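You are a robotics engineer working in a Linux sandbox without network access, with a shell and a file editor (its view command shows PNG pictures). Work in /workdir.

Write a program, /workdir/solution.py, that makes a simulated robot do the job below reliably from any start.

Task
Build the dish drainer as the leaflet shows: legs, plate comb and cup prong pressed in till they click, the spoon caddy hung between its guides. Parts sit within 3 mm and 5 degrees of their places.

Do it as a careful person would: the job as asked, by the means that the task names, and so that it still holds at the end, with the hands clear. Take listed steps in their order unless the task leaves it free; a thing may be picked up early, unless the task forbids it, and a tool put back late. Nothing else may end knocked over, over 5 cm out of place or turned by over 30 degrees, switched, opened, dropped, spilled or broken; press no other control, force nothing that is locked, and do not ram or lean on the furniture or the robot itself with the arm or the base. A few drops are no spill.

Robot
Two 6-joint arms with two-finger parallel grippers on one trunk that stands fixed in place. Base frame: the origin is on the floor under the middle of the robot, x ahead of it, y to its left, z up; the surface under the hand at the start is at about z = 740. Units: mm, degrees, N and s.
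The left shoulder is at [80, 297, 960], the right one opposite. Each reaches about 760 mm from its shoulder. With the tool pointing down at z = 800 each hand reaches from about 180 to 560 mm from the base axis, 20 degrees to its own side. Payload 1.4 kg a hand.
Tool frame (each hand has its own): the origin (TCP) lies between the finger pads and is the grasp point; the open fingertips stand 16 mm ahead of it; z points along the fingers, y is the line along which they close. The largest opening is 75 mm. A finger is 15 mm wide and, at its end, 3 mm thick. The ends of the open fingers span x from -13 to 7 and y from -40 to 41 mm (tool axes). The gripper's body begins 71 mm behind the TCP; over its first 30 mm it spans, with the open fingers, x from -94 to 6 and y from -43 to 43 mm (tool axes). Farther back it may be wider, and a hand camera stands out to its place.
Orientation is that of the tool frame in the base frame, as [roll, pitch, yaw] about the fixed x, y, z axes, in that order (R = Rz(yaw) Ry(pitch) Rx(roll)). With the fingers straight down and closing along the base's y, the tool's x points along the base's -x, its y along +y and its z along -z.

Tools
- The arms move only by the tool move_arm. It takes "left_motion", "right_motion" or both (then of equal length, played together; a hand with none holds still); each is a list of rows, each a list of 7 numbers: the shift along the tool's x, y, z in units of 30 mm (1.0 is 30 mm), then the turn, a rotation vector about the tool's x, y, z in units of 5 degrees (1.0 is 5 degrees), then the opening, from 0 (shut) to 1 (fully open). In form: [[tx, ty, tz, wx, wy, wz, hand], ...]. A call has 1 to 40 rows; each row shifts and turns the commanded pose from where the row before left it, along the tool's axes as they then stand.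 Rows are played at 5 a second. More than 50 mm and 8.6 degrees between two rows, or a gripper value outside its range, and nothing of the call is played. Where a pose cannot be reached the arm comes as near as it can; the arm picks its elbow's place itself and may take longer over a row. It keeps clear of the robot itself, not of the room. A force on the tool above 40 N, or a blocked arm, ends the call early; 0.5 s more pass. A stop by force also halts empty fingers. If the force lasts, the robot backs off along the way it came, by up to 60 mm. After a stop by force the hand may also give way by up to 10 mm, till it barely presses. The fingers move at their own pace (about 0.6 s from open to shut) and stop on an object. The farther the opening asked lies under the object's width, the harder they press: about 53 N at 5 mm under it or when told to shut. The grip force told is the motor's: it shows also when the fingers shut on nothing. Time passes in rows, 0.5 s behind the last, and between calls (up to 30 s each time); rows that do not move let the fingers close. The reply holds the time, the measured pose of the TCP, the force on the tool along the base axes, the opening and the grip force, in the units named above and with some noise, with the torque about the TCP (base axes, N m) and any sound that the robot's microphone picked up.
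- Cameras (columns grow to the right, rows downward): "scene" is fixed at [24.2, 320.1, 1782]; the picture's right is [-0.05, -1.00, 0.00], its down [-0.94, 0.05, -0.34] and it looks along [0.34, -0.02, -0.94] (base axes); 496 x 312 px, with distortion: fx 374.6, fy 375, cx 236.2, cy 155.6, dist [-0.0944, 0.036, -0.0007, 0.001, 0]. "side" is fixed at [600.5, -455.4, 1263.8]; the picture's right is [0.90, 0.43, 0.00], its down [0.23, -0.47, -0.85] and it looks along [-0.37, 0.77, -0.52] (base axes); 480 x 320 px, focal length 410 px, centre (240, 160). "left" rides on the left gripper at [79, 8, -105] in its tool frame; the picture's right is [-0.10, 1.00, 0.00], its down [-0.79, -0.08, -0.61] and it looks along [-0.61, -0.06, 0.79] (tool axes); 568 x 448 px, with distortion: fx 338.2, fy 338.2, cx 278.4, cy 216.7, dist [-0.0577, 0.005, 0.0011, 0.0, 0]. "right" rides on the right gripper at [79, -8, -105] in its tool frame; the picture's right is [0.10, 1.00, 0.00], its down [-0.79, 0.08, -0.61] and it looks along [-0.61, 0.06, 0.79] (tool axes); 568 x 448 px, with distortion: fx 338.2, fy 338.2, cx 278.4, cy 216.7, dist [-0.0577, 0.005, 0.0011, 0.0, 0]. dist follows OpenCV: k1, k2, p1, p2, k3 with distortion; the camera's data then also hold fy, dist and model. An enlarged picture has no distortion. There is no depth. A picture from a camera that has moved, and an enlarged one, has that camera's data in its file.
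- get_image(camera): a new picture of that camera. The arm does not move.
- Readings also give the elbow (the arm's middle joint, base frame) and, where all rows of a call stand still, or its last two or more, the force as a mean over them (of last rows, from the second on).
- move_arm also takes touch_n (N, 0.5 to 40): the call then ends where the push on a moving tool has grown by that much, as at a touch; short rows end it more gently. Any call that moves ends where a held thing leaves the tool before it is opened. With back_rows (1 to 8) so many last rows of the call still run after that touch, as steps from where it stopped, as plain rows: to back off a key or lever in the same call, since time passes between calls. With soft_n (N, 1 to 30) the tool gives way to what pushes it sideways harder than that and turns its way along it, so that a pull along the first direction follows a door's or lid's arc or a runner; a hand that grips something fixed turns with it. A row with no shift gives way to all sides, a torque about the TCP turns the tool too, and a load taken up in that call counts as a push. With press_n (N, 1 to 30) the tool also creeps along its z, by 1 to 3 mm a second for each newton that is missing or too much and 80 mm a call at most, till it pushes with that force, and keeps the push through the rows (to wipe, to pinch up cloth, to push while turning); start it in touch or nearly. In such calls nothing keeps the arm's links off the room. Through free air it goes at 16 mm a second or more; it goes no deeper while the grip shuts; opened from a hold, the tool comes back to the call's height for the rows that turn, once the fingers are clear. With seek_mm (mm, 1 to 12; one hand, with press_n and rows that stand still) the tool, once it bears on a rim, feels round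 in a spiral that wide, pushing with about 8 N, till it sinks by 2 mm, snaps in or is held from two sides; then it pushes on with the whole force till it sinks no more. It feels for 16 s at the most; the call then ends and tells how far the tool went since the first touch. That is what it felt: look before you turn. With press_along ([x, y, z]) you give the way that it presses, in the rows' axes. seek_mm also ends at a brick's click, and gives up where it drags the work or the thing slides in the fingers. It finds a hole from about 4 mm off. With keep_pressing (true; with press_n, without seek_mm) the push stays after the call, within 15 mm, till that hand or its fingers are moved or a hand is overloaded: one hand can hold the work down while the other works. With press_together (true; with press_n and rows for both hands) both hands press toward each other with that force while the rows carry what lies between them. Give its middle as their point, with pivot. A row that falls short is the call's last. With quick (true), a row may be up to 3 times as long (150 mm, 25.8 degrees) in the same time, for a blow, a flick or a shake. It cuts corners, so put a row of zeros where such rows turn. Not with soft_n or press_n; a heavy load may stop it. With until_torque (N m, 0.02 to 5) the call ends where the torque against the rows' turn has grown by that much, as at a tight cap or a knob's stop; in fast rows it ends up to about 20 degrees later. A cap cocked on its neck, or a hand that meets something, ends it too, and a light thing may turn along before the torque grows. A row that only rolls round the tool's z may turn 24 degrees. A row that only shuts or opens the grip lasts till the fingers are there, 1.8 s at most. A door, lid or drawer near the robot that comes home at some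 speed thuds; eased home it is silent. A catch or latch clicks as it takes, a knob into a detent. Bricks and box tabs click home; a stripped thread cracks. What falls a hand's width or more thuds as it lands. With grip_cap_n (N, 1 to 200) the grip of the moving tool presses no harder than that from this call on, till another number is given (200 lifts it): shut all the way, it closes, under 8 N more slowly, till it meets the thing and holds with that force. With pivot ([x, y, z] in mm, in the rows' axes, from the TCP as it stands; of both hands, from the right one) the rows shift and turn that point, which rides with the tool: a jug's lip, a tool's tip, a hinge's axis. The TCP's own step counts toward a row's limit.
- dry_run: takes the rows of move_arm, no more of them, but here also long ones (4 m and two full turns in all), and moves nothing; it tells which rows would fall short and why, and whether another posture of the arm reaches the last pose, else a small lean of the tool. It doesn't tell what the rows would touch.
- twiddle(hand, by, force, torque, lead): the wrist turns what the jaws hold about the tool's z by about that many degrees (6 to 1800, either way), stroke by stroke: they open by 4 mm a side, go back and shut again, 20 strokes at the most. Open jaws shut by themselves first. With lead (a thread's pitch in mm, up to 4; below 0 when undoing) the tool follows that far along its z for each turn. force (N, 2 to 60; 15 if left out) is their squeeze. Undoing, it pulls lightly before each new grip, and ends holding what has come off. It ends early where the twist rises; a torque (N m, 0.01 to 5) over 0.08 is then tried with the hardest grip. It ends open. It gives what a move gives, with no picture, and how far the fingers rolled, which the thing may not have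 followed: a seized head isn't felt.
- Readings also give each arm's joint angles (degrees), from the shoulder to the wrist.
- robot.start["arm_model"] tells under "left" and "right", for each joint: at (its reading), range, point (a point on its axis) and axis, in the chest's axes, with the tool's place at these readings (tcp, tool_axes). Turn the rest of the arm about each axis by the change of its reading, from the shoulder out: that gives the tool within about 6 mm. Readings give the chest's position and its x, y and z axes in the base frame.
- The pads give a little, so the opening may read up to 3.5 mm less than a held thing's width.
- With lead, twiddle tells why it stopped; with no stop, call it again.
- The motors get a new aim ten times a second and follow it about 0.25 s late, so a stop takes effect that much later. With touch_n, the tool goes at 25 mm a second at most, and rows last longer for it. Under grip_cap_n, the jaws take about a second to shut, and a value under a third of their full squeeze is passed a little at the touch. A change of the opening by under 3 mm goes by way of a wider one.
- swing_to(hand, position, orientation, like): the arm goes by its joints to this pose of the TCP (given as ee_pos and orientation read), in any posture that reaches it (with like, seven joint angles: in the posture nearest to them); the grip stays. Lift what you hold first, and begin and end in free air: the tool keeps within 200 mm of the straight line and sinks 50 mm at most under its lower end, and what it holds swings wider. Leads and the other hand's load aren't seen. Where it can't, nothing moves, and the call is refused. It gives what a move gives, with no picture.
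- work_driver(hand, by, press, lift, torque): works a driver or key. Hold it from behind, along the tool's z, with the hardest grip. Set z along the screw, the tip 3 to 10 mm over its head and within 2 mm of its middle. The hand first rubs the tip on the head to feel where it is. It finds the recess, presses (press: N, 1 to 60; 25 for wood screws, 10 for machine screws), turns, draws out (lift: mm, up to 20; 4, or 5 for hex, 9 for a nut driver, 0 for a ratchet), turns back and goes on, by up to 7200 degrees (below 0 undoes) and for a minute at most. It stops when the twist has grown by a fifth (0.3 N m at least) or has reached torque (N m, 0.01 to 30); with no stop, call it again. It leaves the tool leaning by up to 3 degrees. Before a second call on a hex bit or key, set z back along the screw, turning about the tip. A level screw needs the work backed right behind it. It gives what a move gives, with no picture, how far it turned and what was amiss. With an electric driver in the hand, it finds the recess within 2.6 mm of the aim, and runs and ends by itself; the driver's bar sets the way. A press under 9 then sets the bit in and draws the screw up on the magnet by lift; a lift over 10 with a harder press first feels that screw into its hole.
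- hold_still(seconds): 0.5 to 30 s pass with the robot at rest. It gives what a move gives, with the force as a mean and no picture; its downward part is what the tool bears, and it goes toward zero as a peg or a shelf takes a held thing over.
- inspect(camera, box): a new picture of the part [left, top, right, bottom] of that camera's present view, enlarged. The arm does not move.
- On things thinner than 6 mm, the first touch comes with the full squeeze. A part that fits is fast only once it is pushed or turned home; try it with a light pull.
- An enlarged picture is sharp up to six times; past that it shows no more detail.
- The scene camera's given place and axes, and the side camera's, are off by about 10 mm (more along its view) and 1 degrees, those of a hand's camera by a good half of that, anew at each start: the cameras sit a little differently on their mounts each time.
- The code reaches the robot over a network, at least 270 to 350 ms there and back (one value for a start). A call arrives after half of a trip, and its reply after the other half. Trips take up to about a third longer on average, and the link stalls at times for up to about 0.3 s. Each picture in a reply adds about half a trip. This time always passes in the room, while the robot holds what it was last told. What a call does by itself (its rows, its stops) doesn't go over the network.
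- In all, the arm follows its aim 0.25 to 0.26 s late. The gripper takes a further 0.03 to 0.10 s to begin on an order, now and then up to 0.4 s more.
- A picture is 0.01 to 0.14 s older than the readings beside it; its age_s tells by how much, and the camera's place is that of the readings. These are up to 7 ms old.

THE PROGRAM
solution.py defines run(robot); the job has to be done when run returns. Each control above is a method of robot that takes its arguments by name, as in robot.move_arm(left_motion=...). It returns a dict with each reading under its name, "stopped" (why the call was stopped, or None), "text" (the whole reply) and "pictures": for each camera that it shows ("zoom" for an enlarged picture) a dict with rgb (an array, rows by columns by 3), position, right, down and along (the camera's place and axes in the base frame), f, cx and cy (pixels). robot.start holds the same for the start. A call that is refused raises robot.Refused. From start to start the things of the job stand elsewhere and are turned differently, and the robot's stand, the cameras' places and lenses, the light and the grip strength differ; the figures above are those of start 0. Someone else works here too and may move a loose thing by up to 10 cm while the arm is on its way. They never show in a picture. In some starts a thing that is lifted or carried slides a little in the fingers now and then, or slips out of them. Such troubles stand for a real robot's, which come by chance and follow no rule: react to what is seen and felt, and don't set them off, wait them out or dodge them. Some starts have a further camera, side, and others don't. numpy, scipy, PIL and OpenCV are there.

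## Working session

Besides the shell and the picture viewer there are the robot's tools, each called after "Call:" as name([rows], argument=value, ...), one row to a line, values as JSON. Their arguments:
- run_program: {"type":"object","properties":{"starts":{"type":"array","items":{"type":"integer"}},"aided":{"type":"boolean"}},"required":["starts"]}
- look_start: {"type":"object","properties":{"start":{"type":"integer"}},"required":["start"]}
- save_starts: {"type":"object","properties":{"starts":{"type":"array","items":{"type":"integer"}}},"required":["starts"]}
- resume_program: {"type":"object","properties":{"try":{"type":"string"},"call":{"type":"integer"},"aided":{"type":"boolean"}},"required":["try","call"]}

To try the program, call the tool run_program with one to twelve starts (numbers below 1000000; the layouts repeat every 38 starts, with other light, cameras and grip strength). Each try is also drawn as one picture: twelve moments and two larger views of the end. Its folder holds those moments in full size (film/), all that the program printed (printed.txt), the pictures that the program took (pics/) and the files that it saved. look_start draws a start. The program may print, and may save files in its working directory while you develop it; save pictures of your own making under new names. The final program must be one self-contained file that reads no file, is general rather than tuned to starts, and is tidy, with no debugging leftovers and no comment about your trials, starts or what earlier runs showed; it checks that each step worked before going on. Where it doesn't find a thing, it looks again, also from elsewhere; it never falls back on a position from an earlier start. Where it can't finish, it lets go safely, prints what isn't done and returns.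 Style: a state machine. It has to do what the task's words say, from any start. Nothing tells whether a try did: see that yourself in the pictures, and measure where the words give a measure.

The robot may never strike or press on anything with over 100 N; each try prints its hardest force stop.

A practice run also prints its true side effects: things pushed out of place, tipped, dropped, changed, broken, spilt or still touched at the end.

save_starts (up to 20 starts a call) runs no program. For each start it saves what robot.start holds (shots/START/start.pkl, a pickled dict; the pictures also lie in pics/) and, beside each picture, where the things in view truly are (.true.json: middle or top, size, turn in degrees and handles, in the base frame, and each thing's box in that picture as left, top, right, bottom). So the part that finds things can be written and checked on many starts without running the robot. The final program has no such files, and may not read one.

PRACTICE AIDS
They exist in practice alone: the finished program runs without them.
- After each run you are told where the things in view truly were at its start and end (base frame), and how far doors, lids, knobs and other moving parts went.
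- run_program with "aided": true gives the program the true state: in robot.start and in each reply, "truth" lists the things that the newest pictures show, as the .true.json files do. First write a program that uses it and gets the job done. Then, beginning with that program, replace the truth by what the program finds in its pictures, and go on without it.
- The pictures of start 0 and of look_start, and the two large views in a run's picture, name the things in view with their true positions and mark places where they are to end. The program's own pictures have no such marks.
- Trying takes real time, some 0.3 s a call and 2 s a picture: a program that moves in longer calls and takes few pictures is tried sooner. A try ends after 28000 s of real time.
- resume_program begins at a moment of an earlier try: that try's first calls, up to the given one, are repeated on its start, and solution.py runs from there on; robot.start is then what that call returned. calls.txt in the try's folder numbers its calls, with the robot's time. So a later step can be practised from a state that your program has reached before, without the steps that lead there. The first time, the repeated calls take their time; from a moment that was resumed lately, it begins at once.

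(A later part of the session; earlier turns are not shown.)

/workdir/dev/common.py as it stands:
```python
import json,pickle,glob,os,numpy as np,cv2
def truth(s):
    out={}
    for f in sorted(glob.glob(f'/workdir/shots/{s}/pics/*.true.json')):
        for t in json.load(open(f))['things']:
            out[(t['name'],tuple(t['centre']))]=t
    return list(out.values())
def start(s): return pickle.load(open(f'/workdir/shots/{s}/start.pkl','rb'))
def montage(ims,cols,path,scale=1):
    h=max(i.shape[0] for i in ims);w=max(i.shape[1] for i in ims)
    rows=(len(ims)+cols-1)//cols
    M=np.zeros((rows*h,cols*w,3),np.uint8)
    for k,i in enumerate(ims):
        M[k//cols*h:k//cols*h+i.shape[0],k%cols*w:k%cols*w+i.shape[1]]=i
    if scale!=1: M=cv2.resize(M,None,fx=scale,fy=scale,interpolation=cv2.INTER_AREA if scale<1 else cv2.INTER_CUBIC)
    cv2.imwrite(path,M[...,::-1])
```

View /tmp/a.png

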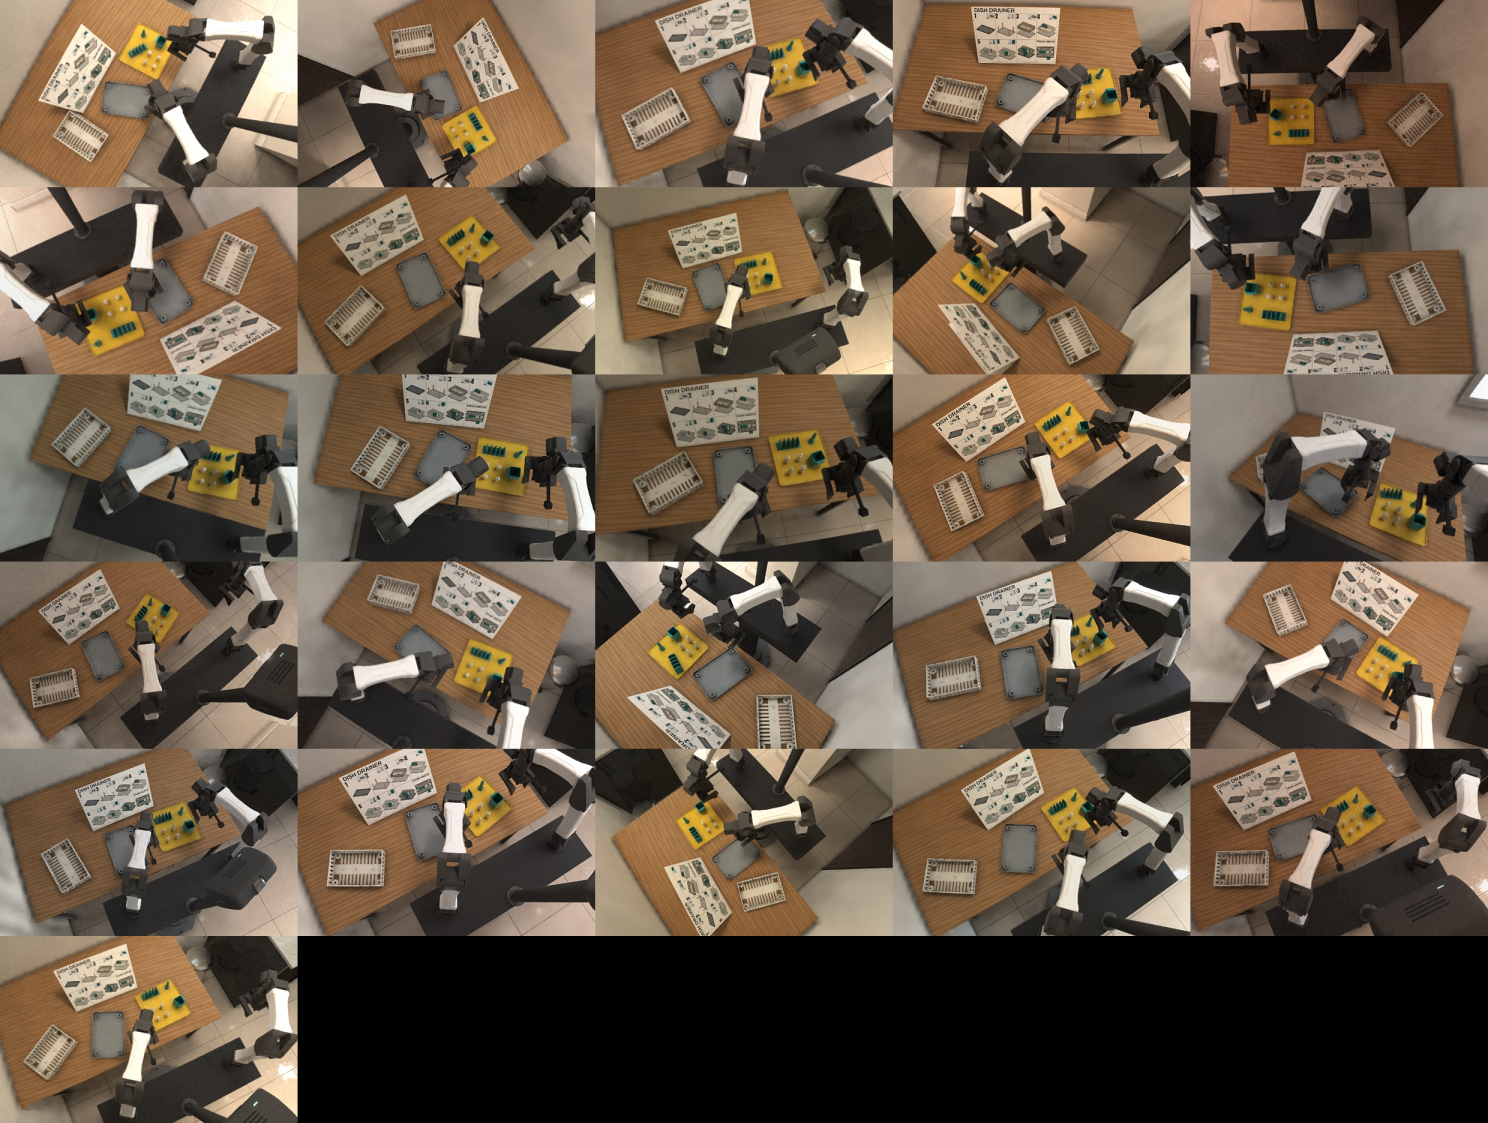

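```bash
cd /workdir; grep -v '^right_\|^left_\|^chest' runs/005_start0/printed.txt | sed 's/0.0333333333333333*/.03/' | cut -c1-400 | head -40
```

```text
['common.py']
[0, 0, 0, 0, 0, 0, 1] 1 {} real 0.58 [] 0.9 [302.8, 250.1, 956.2] [-179.9, -0.7, -179.9] [0.2, -0.2, -0.3] [9.7, 5.0, 0.0, 104.9, 70.7, 89.7, 9.8] 74.9 0.0 None
time: 0.9
left joints allow a turn about the tool's z of: [130.0, -110.0]
[0, 0, 0, 0, 0, 0, 1] 1 {} real 0.43 [] 2.0 [302.8, 250.1, 956.2] [-179.9, -0.7, -179.9] [0.7, 0.2, 0.2] [9.7, 5.0, 0.0, 104.9, 70.7, 89.7, 9.8] 74.9 0.1 None
[-1, 0, 0, 0, 0, 0, 1] 3 {} real 0.91 [] 3.5 [390.5, 249.7, 956.3] [-179.8, -0.5, -179.8] [-3.2, 1.0, -0.9] [7.5, 24.1, 0.0, 80.7, 75.7, 89.8, 7.7] 74.9 0.1 None
[0, 0, 0, 0, 0, 0, 1] 1 {} real 0.66 [] 4.5 [390.7, 249.7, 956.3] [-179.8, -0.5, -179.8] [-1.6, -0.3, -0.6] [7.5, 24.1, 0.0, 80.7, 75.6, 89.8, 7.7] 74.9 0.0 None
[0, 0, 0, 0, 0, 0, 1] 5 {} real 0.75 [] 6.4 [390.8, 249.7, 956.4] [-179.8, -0.5, -179.8] [-1.4, -0.8, -1.5] [7.5, 24.1, 0.0, 80.7, 75.6, 89.8, 7.7] 74.9 0.1 None
[0, .03, 0, 0, 0, 0, 1] 1 {} real 0.8 [] 7.5 [391.6, 249.8, 956.4] [-179.8, -0.5, -179.8] [-2.3, -0.4, -1.4] [7.5, 24.2, 0.0, 80.6, 75.6, 89.8, 7.6] 74.9 0.1 None
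[0, .03, 0, 0, 0, 0, 1] 1 {} real 0.44 [] 8.5 [392.2, 250.3, 956.1] [-179.8, -0.4, -179.8] [0.6, -0.3, 0.8] [7.4, 24.3, 0.0, 80.4, 75.6, 89.8, 7.6] 74.9 0.1 None
[0, .03, 0, 0, 0, 0, 1] 1 {} real 0.42 [] 9.6 [392.3, 251.5, 956.2] [-179.8, -0.4, -179.8] [-0.9, -0.2, -0.4] [7.2, 24.4, 0.0, 80.4, 75.6, 89.8, 7.4] 74.9 0.1 None
[0, .03, 0, 0, 0, 0, 1] 1 {} real 0.43 [] 10.7 [392.3, 252.8, 956.0] [-179.8, -0.4, -179.8] [-0.2, 0.5, 0.7] [7.0, 24.3, 0.0, 80.4, 75.6, 89.8, 7.2] 74.9 0.0 None
[0, .03, 0, 0, 0, 0, 1] 1 {} real 0.42 [] 11.8 [392.3, 252.7, 956.0] [-179.8, -0.4, -179.8] [-0.1, -0.5, -0.4] [7.0, 24.3, 0.0, 80.4, 75.6, 89.8, 7.2] 74.9 0.1 None
[0, .03, 0, 0, 0, 0, 1] 1 {} real 0.65 [] 12.8 [392.5, 254.3, 956.1] [-179.8, -0.4, -179.8] [0.1, -0.1, -1.1] [6.8, 24.3, 0.0, 80.4, 75.6, 89.8, 7.0] 74.9 0.0 None
[0, -.03, 0, 0, 0, 0, 1] 1 {} real 0.41 [] 13.9 [392.5, 254.2, 956.1] [-179.8, -0.4, -179.9] [-1.2, -0.2, 0.6] [6.8, 24.4, 0.0, 80.4, 75.6, 89.8, 7.0] 74.9 0.1 None
[0, -.03, 0, 0, 0, 0, 1] 1 {} real 0.41 [] 14.9 [392.5, 253.9, 956.1] [-179.8, -0.4, -179.9] [-1.4, -0.2, -0.1] [6.9, 24.4, 0.0, 80.4, 75.6, 89.8, 7.0] 74.9 0.1 None
[0, -.03, 0, 0, 0, 0, 1] 1 {} real 0.42 [] 16.0 [392.2, 252.9, 956.2] [-179.8, -0.5, -180.0] [-1.1, 0.9, -0.2] [7.0, 24.4, 0.0, 80.4, 75.7, 89.8, 7.0] 74.9 0.0 None
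[0, -.03, 0, 0, 0, 0, 1] 1 {} real 0.49 [] 17.1 [392.2, 252.6, 956.3] [-179.8, -0.5, -180.0] [-0.9, 1.0, -0.9] [7.1, 24.4, 0.0, 80.3, 75.8, 89.8, 7.0] 74.9 0.1 None
[0, -.03, 0, 0, 0, 0, 1] 1 {} real 0.64 [] 18.2 [392.2, 252.4, 956.2] [-179.8, -0.5, -180.0] [-1.5, 1.1, 0.2] [7.1, 24.4, 0.0, 80.3, 75.7, 89.8, 7.1] 74.9 0.1 None
[0, -.03, 0, 0, 0, 0, 1] 1 {} real 0.5 [] 19.2 [392.1, 252.0, 956.6] [-179.8, -0.5, -180.0] [-0.6, -0.3, 0.7] [7.2, 24.4, 0.0, 80.2, 75.8, 89.8, 7.1] 74.9 0.0 None
[.03, 0, 0, 0, 0, 0, 1] 1 {} real 0.41 [] 20.3 [392.1, 252.0, 956.6] [-179.8, -0.5, -180.0] [-0.6, 0.5, 0.4] [7.2, 24.4, 0.0, 80.3, 75.8, 89.8, 7.1] 74.9 0.0 None
[.03, 0, 0, 0, 0, 0, 1] 1 {} real 0.48 [] 21.4 [392.0, 252.0, 956.5] [-179.8, -0.5, 179.9] [1.0, 0.4, 1.2] [7.2, 24.3, 0.0, 80.3, 75.8, 89.8, 7.1] 74.9 0.1 None
[.03, 0, 0, 0, 0, 0, 1] 1 {} real 0.53 [] 22.4 [390.9, 252.0, 955.8] [-179.9, -0.7, 179.9] [2.1, -0.5, 0.3] [7.2, 24.3, 0.0, 80.6, 75.7, 89.8, 7.1] 74.9 0.0 None
[.03, 0, 0, 0, 0, 0, 1] 1 {} real 0.88 [] 23.5 [389.6, 252.1, 954.6] [-179.9, -1.0, 179.9] [1.1, 1.3, 0.4] [7.2, 24.3, 0.0, 81.0, 75.7, 89.8, 7.1] 74.9 0.0 None
[.03, 0, 0, 0, 0, 0, 1] 1 {} real 0.45 [] 24.6 [388.3, 252.3, 952.9] [-179.9, -1.2, 179.9] [2.2, -0.2, 0.2] [7.2, 24.2, 0.0, 81.5, 75.5, 89.8, 7.1] 74.9 0.1 None
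[.03, 0, 0, 0, 0, 0, 1] 1 {} real 0.49 [] 25.6 [387.6, 252.3, 952.9] [-179.9, -1.2, 179.9] [1.8, 0.3, 0.7] [7.2, 24.1, 0.0, 81.7, 75.4, 89.8, 7.1] 74.9 0.1 None
[0, 0, .03, 0, 0, 0, 1] 1 {} real 0.44 [] 26.7 [387.6, 252.2, 952.9] [-179.9, -1.2, 179.9] [1.3, 0.1, 0.1] [7.2, 24.1, 0.0, 81.7, 75.4, 89.8, 7.1] 74.9 0.1 None
[0, 0, .03, 0, 0, 0, 1] 1 {} real 0.44 [] 27.8 [388.5, 252.1, 951.9] [-179.9, -1.1, 179.9] [1.8, 0.0, 1.2] [7.2, 24.1, 0.0, 81.9, 75.1, 89.8, 7.1] 74.9 0.0 None
[0, 0, .03, 0, 0, 0, 1] 1 {} real 0.8 [] 28.9 [386.6, 250.8, 949.8] [-179.9, -1.3, 179.9] [1.7, 0.7, 0.6] [7.5, 24.0, 0.0, 82.6, 74.7, 89.8, 7.4] 74.9 0.0 None
[0, 0, .03, 0, 0, 0, 1] 1 {} real 0.53 [] 29.9 [386.6, 250.7, 949.8] [-179.9, -1.3, 179.9] [1.4, 0.2, -0.3] [7.5, 24.0, 0.0, 82.6, 74.7, 89.8, 7.4] 74.9 0.1 None
[0, 0, .03, 0, 0, 0, 1] 1 {} real 0.62 [] 31.0 [387.1, 250.5, 948.4] [-179.9, -1.2, 179.9] [1.3, 0.1, 1.0] [7.5, 24.0, 0.0, 82.8, 74.3, 89.8, 7.5] 74.9 0.1 None
[0, 0, .03, 0, 0, 0, 1] 1 {} real 0.5 [] 32.1 [387.6, 250.5, 948.3] [-179.9, -1.0, 179.9] [2.1, 0.4, 0.1] [7.5, 24.0, 0.0, 82.8, 74.2, 89.8, 7.5] 74.9 0.0 None
[0, 0, 0, 0, 0, 0, 0] 1 {} real 0.72 [] 33.6 [386.6, 249.7, 946.5] [-179.9, -1.1, 179.9] [0.5, -0.4, -0.6] [7.6, 23.9, 0.0, 83.4, 73.8, 89.8, 7.5] 0.0 39.5 None
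0.907132625579834 taken dict_keys(['stopped', 'text', 'taken', 'pictures'])
0.7804028987884521 2.76 times; it has an f, cx and cy of its own
0.8340010643005371 time: 36.0
0.2289419174194336 {'stopped': None, 'text': 'left hand would fall short: row 1 (row 1: joint 4 at its end (1 is at the shoulder); short by 215.0 mm and 0.0 degrees; no clear posture reaches the last pose from here)', 'left hand would fall short': 'row 1 (row 1: joint 4 at its end (1 is at the shoulder); short by 215.0 mm and 0.0 degrees; no clear posture reaches the last pose from here)', 'pictur
```

```bash
cd /workdir/dev
cat > kin.py <<'E'
import numpy as np
from scipy.spatial.transform import Rotation

def rot(axis, degrees):
    """4x4 turn about a coordinate axis (0, 1, 2)."""
    c, s = np.cos(np.radians(degrees)), np.sin(np.radians(degrees))
    i, j = (axis + 1) % 3, (axis + 2) % 3
    T = np.eye(4)
    T[i, i], T[i, j], T[j, i], T[j, j] = c, -s, s, c
    return T

def shift(x=0.0, y=0.0, z=0.0):
    T = np.eye(4)
    T[:3, 3] = x, y, z
    return T

def inv(T):
    out = np.eye(4)
    out[:3, :3] = T[:3, :3].T
    out[:3, 3] = -T[:3, :3].T @ T[:3, 3]
    return out

def apply(T, points):
    return np.asarray(points, float) @ T[:3, :3].T + T[:3, 3]

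def to_vec(T):
    return np.r_[T[:3, 3], Rotation.from_matrix(T[:3, :3]).as_rotvec(degrees=True)]

def from_vec(v):
    T = shift(*v[:3])
    T[:3, :3] = Rotation.from_rotvec(v[3:], degrees=True).as_matrix()
    return T

def blend(A, B, s):
    return A @ from_vec(to_vec(inv(A) @ B) * s)

SIDE = {'left': 1, 'right': -1}
TOOL_IN_FLANGE = shift(166.3, 0, -44) @ rot(1, 90)
LOW = np.array([-148, -88, 2, -88, -88, -118.])
HIGH = np.array([148, 118, 175, 88, 88, 118.])

def joints_from_reading(hand, a):
    m = -SIDE[hand]
    return np.array([m * a[0], a[1], a[3], a[4], m * (90 - a[5]), m * a[6]])

def link_frames(hand, q):
    frames = [shift(60, 300 * SIDE[hand], 960) @ rot(2, q[0])]
    for step, axis, angle in (((20, 0, 0), 1, q[1]), ((0, 0, 264), 1, q[2] - 90), ((245, 0, 60), 1, q[3]),
                              ((74, 0, 0), 2, q[4]), ((0, 0, 0), 0, q[5])):
        frames.append(frames[-1] @ shift(*step) @ rot(axis, angle))
    return frames + [frames[-1] @ TOOL_IN_FLANGE]

def fk(hand, q):
    return link_frames(hand, q)[-1]

AXES = (2, 1, 1, 1, 2, 0)
def jacobian(hand, q):
    """rows: base-frame shift (mm) and turn (rad) per rad"""
    F = link_frames(hand, q)
    J = np.zeros((6, 6))
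    for j in range(6):
        a = F[j][:3, AXES[j]]
        J[:3, j] = np.cross(a, F[6][:3, 3] - F[j][:3, 3]); J[3:, j] = a
    return J

def ik(hand, T):
    W = T @ inv(TOOL_IN_FLANGE)
    x, y, z = W[:3, 3] - (60, 300 * SIDE[hand], 960)
    yaw = np.degrees(np.arctan2(y, x))
    R = rot(2, -yaw)[:3, :3] @ W[:3, :3]
    pitch = np.arctan2(-R[2, 0], R[0, 0])
    bend = np.arcsin(np.clip(R[1, 0], -1, 1))
    roll = np.arctan2(-R[1, 2], R[1, 1])
    r, h = np.hypot(x, y) - 20 - 74 * np.cos(pitch), z + 74 * np.sin(pitch)
    a, b = 264., np.hypot(245, 60)
    c = (r * r + h * h - a * a - b * b) / (2 * a * b)
    if abs(c) > 1: return None
    e = np.arccos(c)
    sh = np.arctan2(r, h) - np.arctan2(b * np.sin(e), a + b * c)
    el = e + np.arctan2(60, 245)
    return np.r_[yaw, np.degrees([sh, el, pitch - sh - el + np.pi / 2, bend, roll])]

def reading_pose(r, hand):
    T = shift(*r[hand + '_ee_pos'])
    T[:3, :3] = Rotation.from_euler('xyz', r[hand + '_orientation'], degrees=True).as_matrix()
    return T

def down(x, y, z, yaw=0, lean=0):
    """fingers down, camera looking toward heading yaw; lean>0 tips the fingers forward"""
    return shift(x, y, z) @ rot(2, yaw) @ rot(1, 180 - lean)
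E
cat > xp.py <<'E'
"""exploration helper"""
import pickle,numpy as np
from kin import *
np.set_printoptions(precision=1,suppress=True,linewidth=170)
class X:
    def __init__(s,robot):
        s.robot=robot;s.r=robot.start;s.log=[];s.shots=[]
        s.cmd={h:reading_pose(s.r,h) for h in SIDE};s.grip={h:1.0 if s.r[h+'_grasp_force']<5 else 0. for h in SIDE}
        s.truth=robot.start.get('truth')
    def note(s,r,**k):
        s.r=r;s.log.append(dict(r=r,cmd={h:s.cmd[h].copy() for h in SIDE},**k));return r
    def pose(s,h): return reading_pose(s.r,h)
    def q(s,h): return joints_from_reading(h,s.r[h+'_joint angles'])
    def swing(s,h,T):
        r=s.robot.swing_to(hand=h,position=T[:3,3].tolist(),orientation=Rotation.from_matrix(T[:3,:3]).as_euler('xyz',degrees=True).tolist())
        s.cmd[h]=T.copy();return s.note(r,kind='swing',hand=h)
    def path(s,h,poses,grip=None,**k):
        if grip is not None: s.grip[h]=grip
        for i in range(0,len(poses),40):
            rows=[]
            for P in poses[i:i+40]:
                v=to_vec(inv(s.cmd[h])@P);s.cmd[h]=P.copy()
                rows.append([*(v[:3]/30),*(v[3:]/5),s.grip[h]])
            r=s.note(s.robot.move_arm(**{h+'_motion':np.array(rows).tolist()},**k),kind='move',hand=h,opts=k)
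            if r['stopped']: print('STOP',r['stopped']);s.cmd[h]=s.pose(h);break
        return r
    def go(s,h,T,grip=None,mm=35,deg=7,rest=1,**k):
        v=to_vec(inv(s.cmd[h])@T);n=int(max(1,np.ceil(max(np.linalg.norm(v[:3])/mm,np.linalg.norm(v[3:])/deg))))
        return s.path(h,[blend(s.cmd[h],T,(i+1)/n) for i in range(n)]+[T]*rest,grip,**k)
    def snap(s,cam,box=None,tag=''):
        r=s.robot.get_image(camera=cam) if box is None else s.robot.inspect(camera=cam,box=[int(b) for b in box])
        p=list(r['pictures'].values())[0]
        s.shots.append(dict(cam=cam,box=box,pic=p,r={k:v for k,v in s.r.items() if k!='pictures'},cmd={h:s.cmd[h].copy() for h in SIDE},tag=tag,truth=r.get('truth'),ilog=len(s.log)))
        return p
    def zoom_at(s,cam,P,radius,tag=''):
        p=s.robot.start['pictures'][cam];H,W=p['rgb'].shape[:2]
        c=np.array([p['right'],p['down'],p['along']])@(np.array(P)-p['position']);x=c[:2]/c[2];r2=x@x
        d=p.get('dist',np.zeros(5));u=x*(1+d[0]*r2+d[1]*r2*r2)*p['f']+[p['cx'],p['cy']]
        R=radius*p['f']/c[2];b=[max(0,u[0]-R),max(0,u[1]-R),min(W,u[0]+R),min(H,u[1]+R)]
        if b[2]-b[0]<20 or b[3]-b[1]<20: return None
        return s.snap(cam,b,tag)
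    def save(s): pickle.dump(dict(log=s.log,shots=s.shots,truth=s.truth,start=s.robot.start),open('data.pkl','wb'))
E
python3 -c "
from common import *
from kin import *
for s in range(4):
  d=start(s)
  for h in SIDE:
    q=joints_from_reading(h,d[h+'_joint angles']);T=reading_pose(d,h)
    print(to_vec(inv(T)@fk(h,q)).round(1),(ik(h,T)-q).round(1))
for s in range(0,38,3):
  d=start(s)
  p=d['pictures']
  C=np.eye(4);C[:3,:3]=np.c_[p['left']['right'],p['left']['down'],p['left']['along']];C[:3,3]=p['left']['position']
  print(s,[(c,p[c]['rgb'].shape[:2],p[c]['f']) for c in p],p['side']['position'],to_vec(inv(reading_pose(d,'left'))@C).round(1))
"
cat > ../solution.py <<'E'
import sys;sys.path.insert(0,'/workdir/dev')
from xp import *
def run(robot):
    x=X(robot)
    try:
        T={}
        for t in robot.start['truth']: T.setdefault(t['name'].split()[-1],[]).append(t)
        x.go('right',down(200,-520,980,-50));x.go('left',down(250,480,980,40));x.go('left',down(60,560,980,90))
        for c in ('scene','side'):
            x.snap(c,tag='all')
            for n,rad in (('pan',170),('basket',170),('tray',180),('comb',70),('caddy',70),('prong',70),('leg',70)):
                x.zoom_at(c,T[n][0]['centre'],rad,n)
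            for n in ('pan','basket'):
                t=T[n][0];F=shift(*t['centre'])@rot(2,t['yaw'])
                for a,b in ((1,1),(1,-1),(-1,1),(-1,-1)): x.zoom_at(c,apply(F,[80*a,50*b,0]),70,n+'q')
        rng=np.random.default_rng(1)
        def tour(h,name,n,dist,zmin):
            c=np.array(T[name][0]['centre']);k=0
            for _ in range(3000):
                head=np.degrees(np.arctan2(c[1]-300*SIDE[h],c[0]-60))
                P=down(0,0,0,head+rng.uniform(-100,100),rng.uniform(-30,25))@rot(0,rng.uniform(-20,20))
                ray=np.array([-.4,0,.92]);P[:3,3]=c+rng.normal(size=3)*[12,12,0]-P[:3,:3]@(np.array([79,0,-105])+ray*rng.uniform(*dist))
                q=ik(h,P)
                if q is None or (q<LOW+5).any() or (q>HIGH-5).any() or q[2]<30 or P[2,3]<zmin or apply(P,[-94,0,-80])[0]>600: continue
                try: x.swing(h,P)
                except robot.Refused as e: print(e);continue
                x.go(h,P,grip=[1,1,.6,.3,0][k%5] if name=='tray' else 1,rest=2);x.snap(h,tag=name);k+=1
                if k>=n:break
        tour('left','basket',12,(280,380),890)
        tour('left','pan',25,(280,400),890)
        tour('left','tray',5,(300,400),900)
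        x.swing('left',down(250,480,980,40))
        tour('right','tray',15,(290,400),900)
        for n in ('caddy','comb','prong'): tour('right',n,4,(220,270),890)
    finally: x.save()
E
```

```text
[-0.2 -0.3 -0.  -0.  -0.1  0.1] [ 0.1  0.   0.   0.1 -0.  -0. ]
[ 0.2 -0.3  0.1  0.   0.   0.1] [ 0.   0.1 -0.1  0.  -0.  -0.1]
[-0.1  0.3  0.1 -0.1  0.  -0.1] [-0.  -0.   0.  -0.  -0.   0.1]
[-0.2  0.   0.   0.  -0.1  0. ] [-0.   0.  -0.   0.1  0.  -0. ]
[-0.  -0.2  0.   0.   0.   0. ] [-0.  -0.   0.  -0.   0.1 -0. ]
[-0.2  0.1 -0.2 -0.1 -0.1 -0. ] [ 0.   0.1  0.   0.  -0.   0. ]
[ 0.4 -0.4 -0.1  0.1 -0.1  0.1] [ 0.1  0.1 -0.1  0.1  0.  -0. ]
[-0.3  0.  -0.3  0.  -0.1  0.1] [-0.   0.   0.   0.   0.  -0.1]
0 [('scene', (312, 496), 374.6), ('right', (448, 568), 338.2), ('left', (448, 568), 338.2), ('side', (320, 480), 409.5)] [ 600.5 -455.4 1263.8] [  79.7    7.7 -104.9  -28.4  -31.5   91.8]
3 [('scene', (312, 496), 249.1), ('right', (448, 568), 338.2), ('left', (448, 568), 338.2), ('side', (320, 480), 439.6)] [ 110.8 -978.3 1193.5] [  79.7    7.1 -105.   -28.5  -31.4   91.8]
6 [('scene', (312, 496), 351.3), ('right', (448, 568), 338.2), ('left', (448, 568), 338.2), ('side', (320, 480), 439.6)] [ 627.2 -555.  1081. ] [  78.7    8.3 -105.3  -28.5  -31.3   91.7]
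9 [('scene', (312, 496), 235.1), ('right', (448, 568), 338.2), ('left', (448, 568), 338.2), ('side', (320, 480), 419.1)] [ 967.9 -557.8 1281.6] [  78.9    8.2 -105.3  -28.4  -31.3   91.8]
12 [('scene', (312, 496), 294.8), ('right', (448, 568), 338.2), ('left', (448, 568), 338.2), ('side', (320, 480), 439.6)] [ -407.7 -1191.7  1219.5] [  80.     8.2 -105.2  -28.5  -31.4   91.8]
15 [('scene', (312, 496), 364.9), ('right', (448, 568), 338.2), ('left', (448, 568), 338.2), ('side', (320, 480), 439.6)] [  62.8 -974.3 1164.1] [  78.9    8.1 -105.   -28.5  -31.4   91.7]
18 [('scene', (312, 496), 371.8), ('right', (448, 568), 338.2), ('left', (448, 568), 338.2), ('side', (320, 480), 439.6)] [-286.3 -617.8 1190.2] [  78.5    7.4 -105.2  -28.5  -31.3   91.6]
21 [('scene', (312, 496), 364.2), ('right', (448, 568), 338.2), ('left', (448, 568), 338.2), ('side', (320, 480), 439.6)] [-146.  -897.  1112.1] [  79.9    7.6 -105.4  -28.4  -31.3   91.8]
24 [('scene', (312, 496), 384.5), ('right', (448, 568), 338.2), ('left', (448, 568), 338.2), ('side', (320, 480), 439.6)] [  353.8 -1087.5  1312.2] [  79.2    7.3 -104.7  -28.5  -31.4   91.7]
27 [('scene', (312, 496), 326.6), ('right', (448, 568), 338.2), ('left', (448, 568), 338.2), ('side', (320, 480), 439.6)] [  461.7 -1180.5  1448.4] [  78.2    7.7 -105.   -28.4  -31.3   91.8]
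30 [('scene', (312, 496), 354.5), ('right', (448, 568), 338.2), ('left', (448, 568), 338.2), ('side', (320, 480), 439.6)] [ 723.3 -923.3 1391.7] [  79.6    7.2 -105.   -28.5  -31.4   91.7]
33 [('scene', (312, 496), 362.5), ('right', (448, 568), 338.2), ('left', (448, 568), 338.2), ('side', (320, 480), 439.6)] [ 593.  -669.5 1072.9] [  78.4    7.5 -105.1  -28.5  -31.5   91.7]
36 [('scene', (312, 496), 361.7), ('right', (448, 568), 338.2), ('left', (448, 568), 338.2), ('side', (320, 480), 389.6)] [ 890.2 -735.6 1292.2] [  78.9    8.5 -104.7  -28.4  -31.4   91.8]
```

Call:
run_program(starts=[11,16], aided=true)

```text
start 11: the program ran to its end; ended at 289 s after 243 calls; force stops 0; side effects: none; picture: runs/006_start11/film.png
truly, at the start (base frame, mm): drainer drip pan middle [462.0, 125.0, 751.0], turned 11.0 degrees; drainer basket middle [431.0, 432.0, 772.0], turned -147.0 degrees; spoon caddy middle [398.0, -232.0, 782.0], turned -94.0 degrees; drainer leg middle [375.0, -80.0, 784.0], turned 86.0 degrees; drainer leg middle [370.0, -139.0, 784.0], turned 86.0 degrees; drainer leg middle [434.0, -84.0, 784.0], turned 86.0 degrees; drainer leg middle [430.0, -144.0, 784.0], turned 86.0 degrees; plate comb middle [522.0, -125.0, 771.0], turned -94.0 degrees; cup prong middle [513.0, -245.0, 787.0], turned 86.0 degrees; yellow parts tray middle [449.0, -165.0, 750.0], turned -94.0 degrees
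truly, at the end (base frame, mm): drainer drip pan middle [462.0, 125.0, 751.0], turned 11.0 degrees; drainer basket middle [431.0, 432.0, 772.0], turned -147.0 degrees; spoon caddy middle [398.0, -232.0, 782.0], turned -94.0 degrees; drainer leg middle [375.0, -80.0, 784.0], turned 86.0 degrees; drainer leg middle [370.0, -139.0, 784.0], turned 86.0 degrees; drainer leg middle [434.0, -84.0, 784.0], turned 86.0 degrees; drainer leg middle [430.0, -144.0, 784.0], turned 86.0 degrees; plate comb middle [522.0, -125.0, 771.0], turned -94.0 degrees; cup prong middle [513.0, -245.0, 787.0], turned 86.0 degrees; yellow parts tray middle [449.0, -165.0, 750.0], turned -94.0 degrees

start 16: the program ran to its end; ended at 285 s after 243 calls; force stops 0; side effects: none; picture: runs/006_start16/film.png
truly, at the start (base frame, mm): drainer drip pan middle [409.0, 160.0, 751.0], turned -165.0 degrees; drainer basket middle [440.0, 578.0, 772.0], turned -51.0 degrees; spoon caddy middle [407.0, -216.0, 782.0], turned -125.0 degrees; drainer leg middle [358.0, -65.0, 784.0], turned 91.0 degrees; drainer leg middle [359.0, -125.0, 784.0], turned 91.0 degrees; drainer leg middle [418.0, -63.0, 784.0], turned 91.0 degrees; drainer leg middle [419.0, -123.0, 784.0], turned 91.0 degrees; plate comb middle [509.0, -97.0, 771.0], turned -89.0 degrees; cup prong middle [511.0, -217.0, 787.0], turned 91.0 degrees; yellow parts tray middle [440.0, -143.0, 750.0], turned -89.0 degrees
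truly, at the end (base frame, mm): drainer drip pan middle [409.0, 160.0, 751.0], turned -165.0 degrees; drainer basket middle [440.0, 578.0, 772.0], turned -51.0 degrees; spoon caddy middle [407.0, -216.0, 782.0], turned -125.0 degrees; drainer leg middle [358.0, -65.0, 784.0], turned 91.0 degrees; drainer leg middle [359.0, -125.0, 784.0], turned 91.0 degrees; drainer leg middle [418.0, -63.0, 784.0], turned 91.0 degrees; drainer leg middle [419.0, -123.0, 784.0], turned 91.0 degrees; plate comb middle [509.0, -97.0, 771.0], turned -89.0 degrees; cup prong middle [511.0, -217.0, 787.0], turned 91.0 degrees; yellow parts tray middle [440.0, -143.0, 750.0], turned -89.0 degrees; cake board middle [575.0, -155.0, 496.0], turned -90.0 degrees
truly, parts that move: cake box inner wall turns from 90 (shut) to 0 (open) degrees: -0 at the start, -0 to -0 on the way, -0 at the end
```

```bash
ls -lt --time-style=full-iso /workdir/runs/*/data.pkl /workdir/runs/*/solution.py
```

```text
-rw-r--r-- 1 agent agent 70728484 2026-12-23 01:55:00.686129662 +0000 /workdir/runs/006_start16/data.pkl
-rw-r--r-- 1 agent agent 70715219 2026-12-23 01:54:59.458129717 +0000 /workdir/runs/006_start11/data.pkl
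-rw-r--r-- 1 agent agent     1940 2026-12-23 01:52:06.458605690 +0000 /workdir/runs/006_start16/solution.py
-rw-r--r-- 1 agent agent     1940 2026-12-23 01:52:05.491852439 +0000 /workdir/runs/006_start11/solution.py
-rw-r--r-- 1 agent agent     1262 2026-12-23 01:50:35.061529940 +0000 /workdir/runs/005_start0/solution.py
-rw-r--r-- 1 agent agent      807 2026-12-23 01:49:18.637724697 +0000 /workdir/runs/004_start0/solution.py
```

```bash
cd /workdir/dev; cat ../runs/006_start11/printed.txt | head; cat >> common.py <<'E'
def load(run): return pickle.load(open(glob.glob(f'/workdir/runs/{run}/data.pkl')[0],'rb'))
def label(im,t):
    im=np.ascontiguousarray(im).copy();cv2.putText(im,str(t),(4,18),0,.6,(255,255,0),2);return im
E
python3 -c "
from common import *
D=load('006_start11');S=D['shots']
print([(i,s['cam'][:2],s['tag']) for i,s in enumerate(S) if i==0 or (s['cam'],s['tag'])!=(S[i-1]['cam'],S[i-1]['tag'])])
montage([label(S[i]['pic']['rgb'],i) for i in [33,35,45,50,71,73,76,78,90,93,95,98]],4,'/tmp/a.png',.75)
"
```

```text
[(0, 'sc', 'all'), (1, 'sc', 'pan'), (2, 'sc', 'basket'), (3, 'sc', 'tray'), (4, 'sc', 'comb'), (5, 'sc', 'caddy'), (6, 'sc', 'prong'), (7, 'sc', 'leg'), (8, 'sc', 'panq'), (12, 'sc', 'basketq'), (16, 'si', 'all'), (17, 'si', 'pan'), (18, 'si', 'basket'), (19, 'si', 'tray'), (20, 'si', 'comb'), (21, 'si', 'caddy'), (22, 'si', 'prong'), (23, 'si', 'leg'), (24, 'si', 'panq'), (28, 'si', 'basketq'), (32, 'le', 'basket'), (44, 'le', 'pan'), (69, 'le', 'tray'), (74, 'ri', 'tray'), (89, 'ri', 'caddy'), (93, 'ri', 'comb'), (97, 'ri', 'prong')]
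```

View /tmp/a.png

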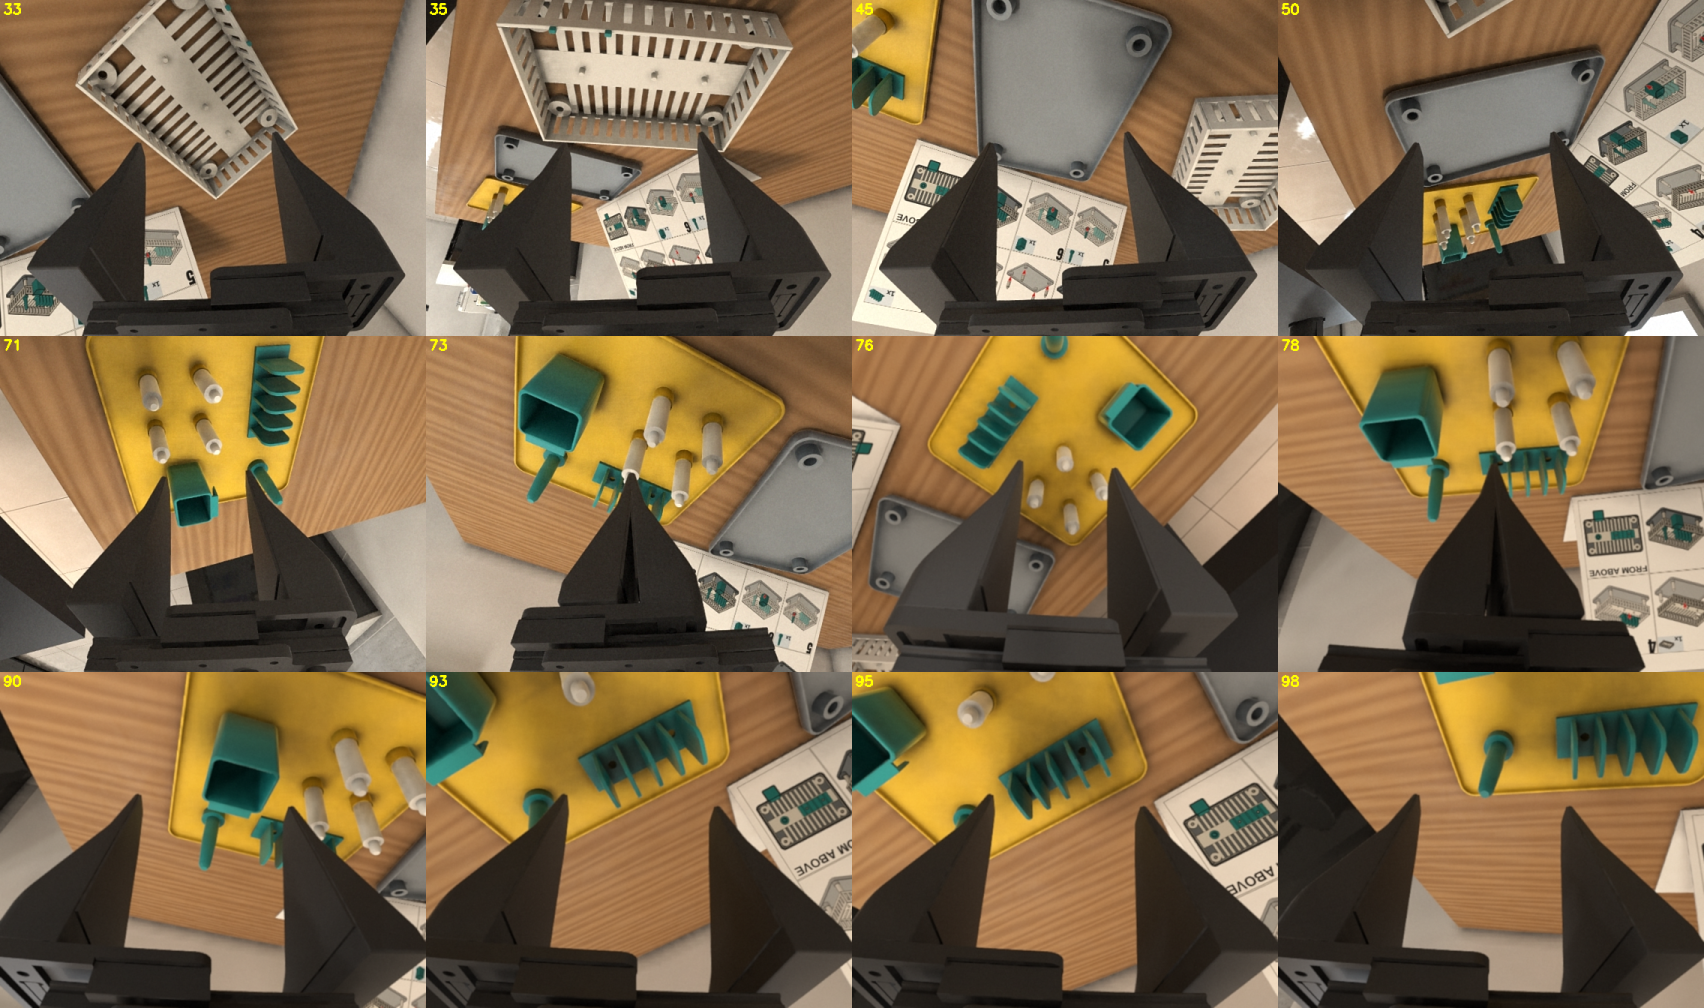

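```bash
cd /workdir/dev; python3 -c "
from common import *
S=load('006_start11')['shots'];S2=load('006_start16')['shots']
def c(im):
    w=im.shape[1];return im[:312,w//2-160:w//2+160]
montage([label(c(s[i]['pic']['rgb']),i) for s in (S,S2) for i in [4,5,8,12,15,20,21,22]],4,'/tmp/a.png',1.2)
"
```

```text
(no output)
```

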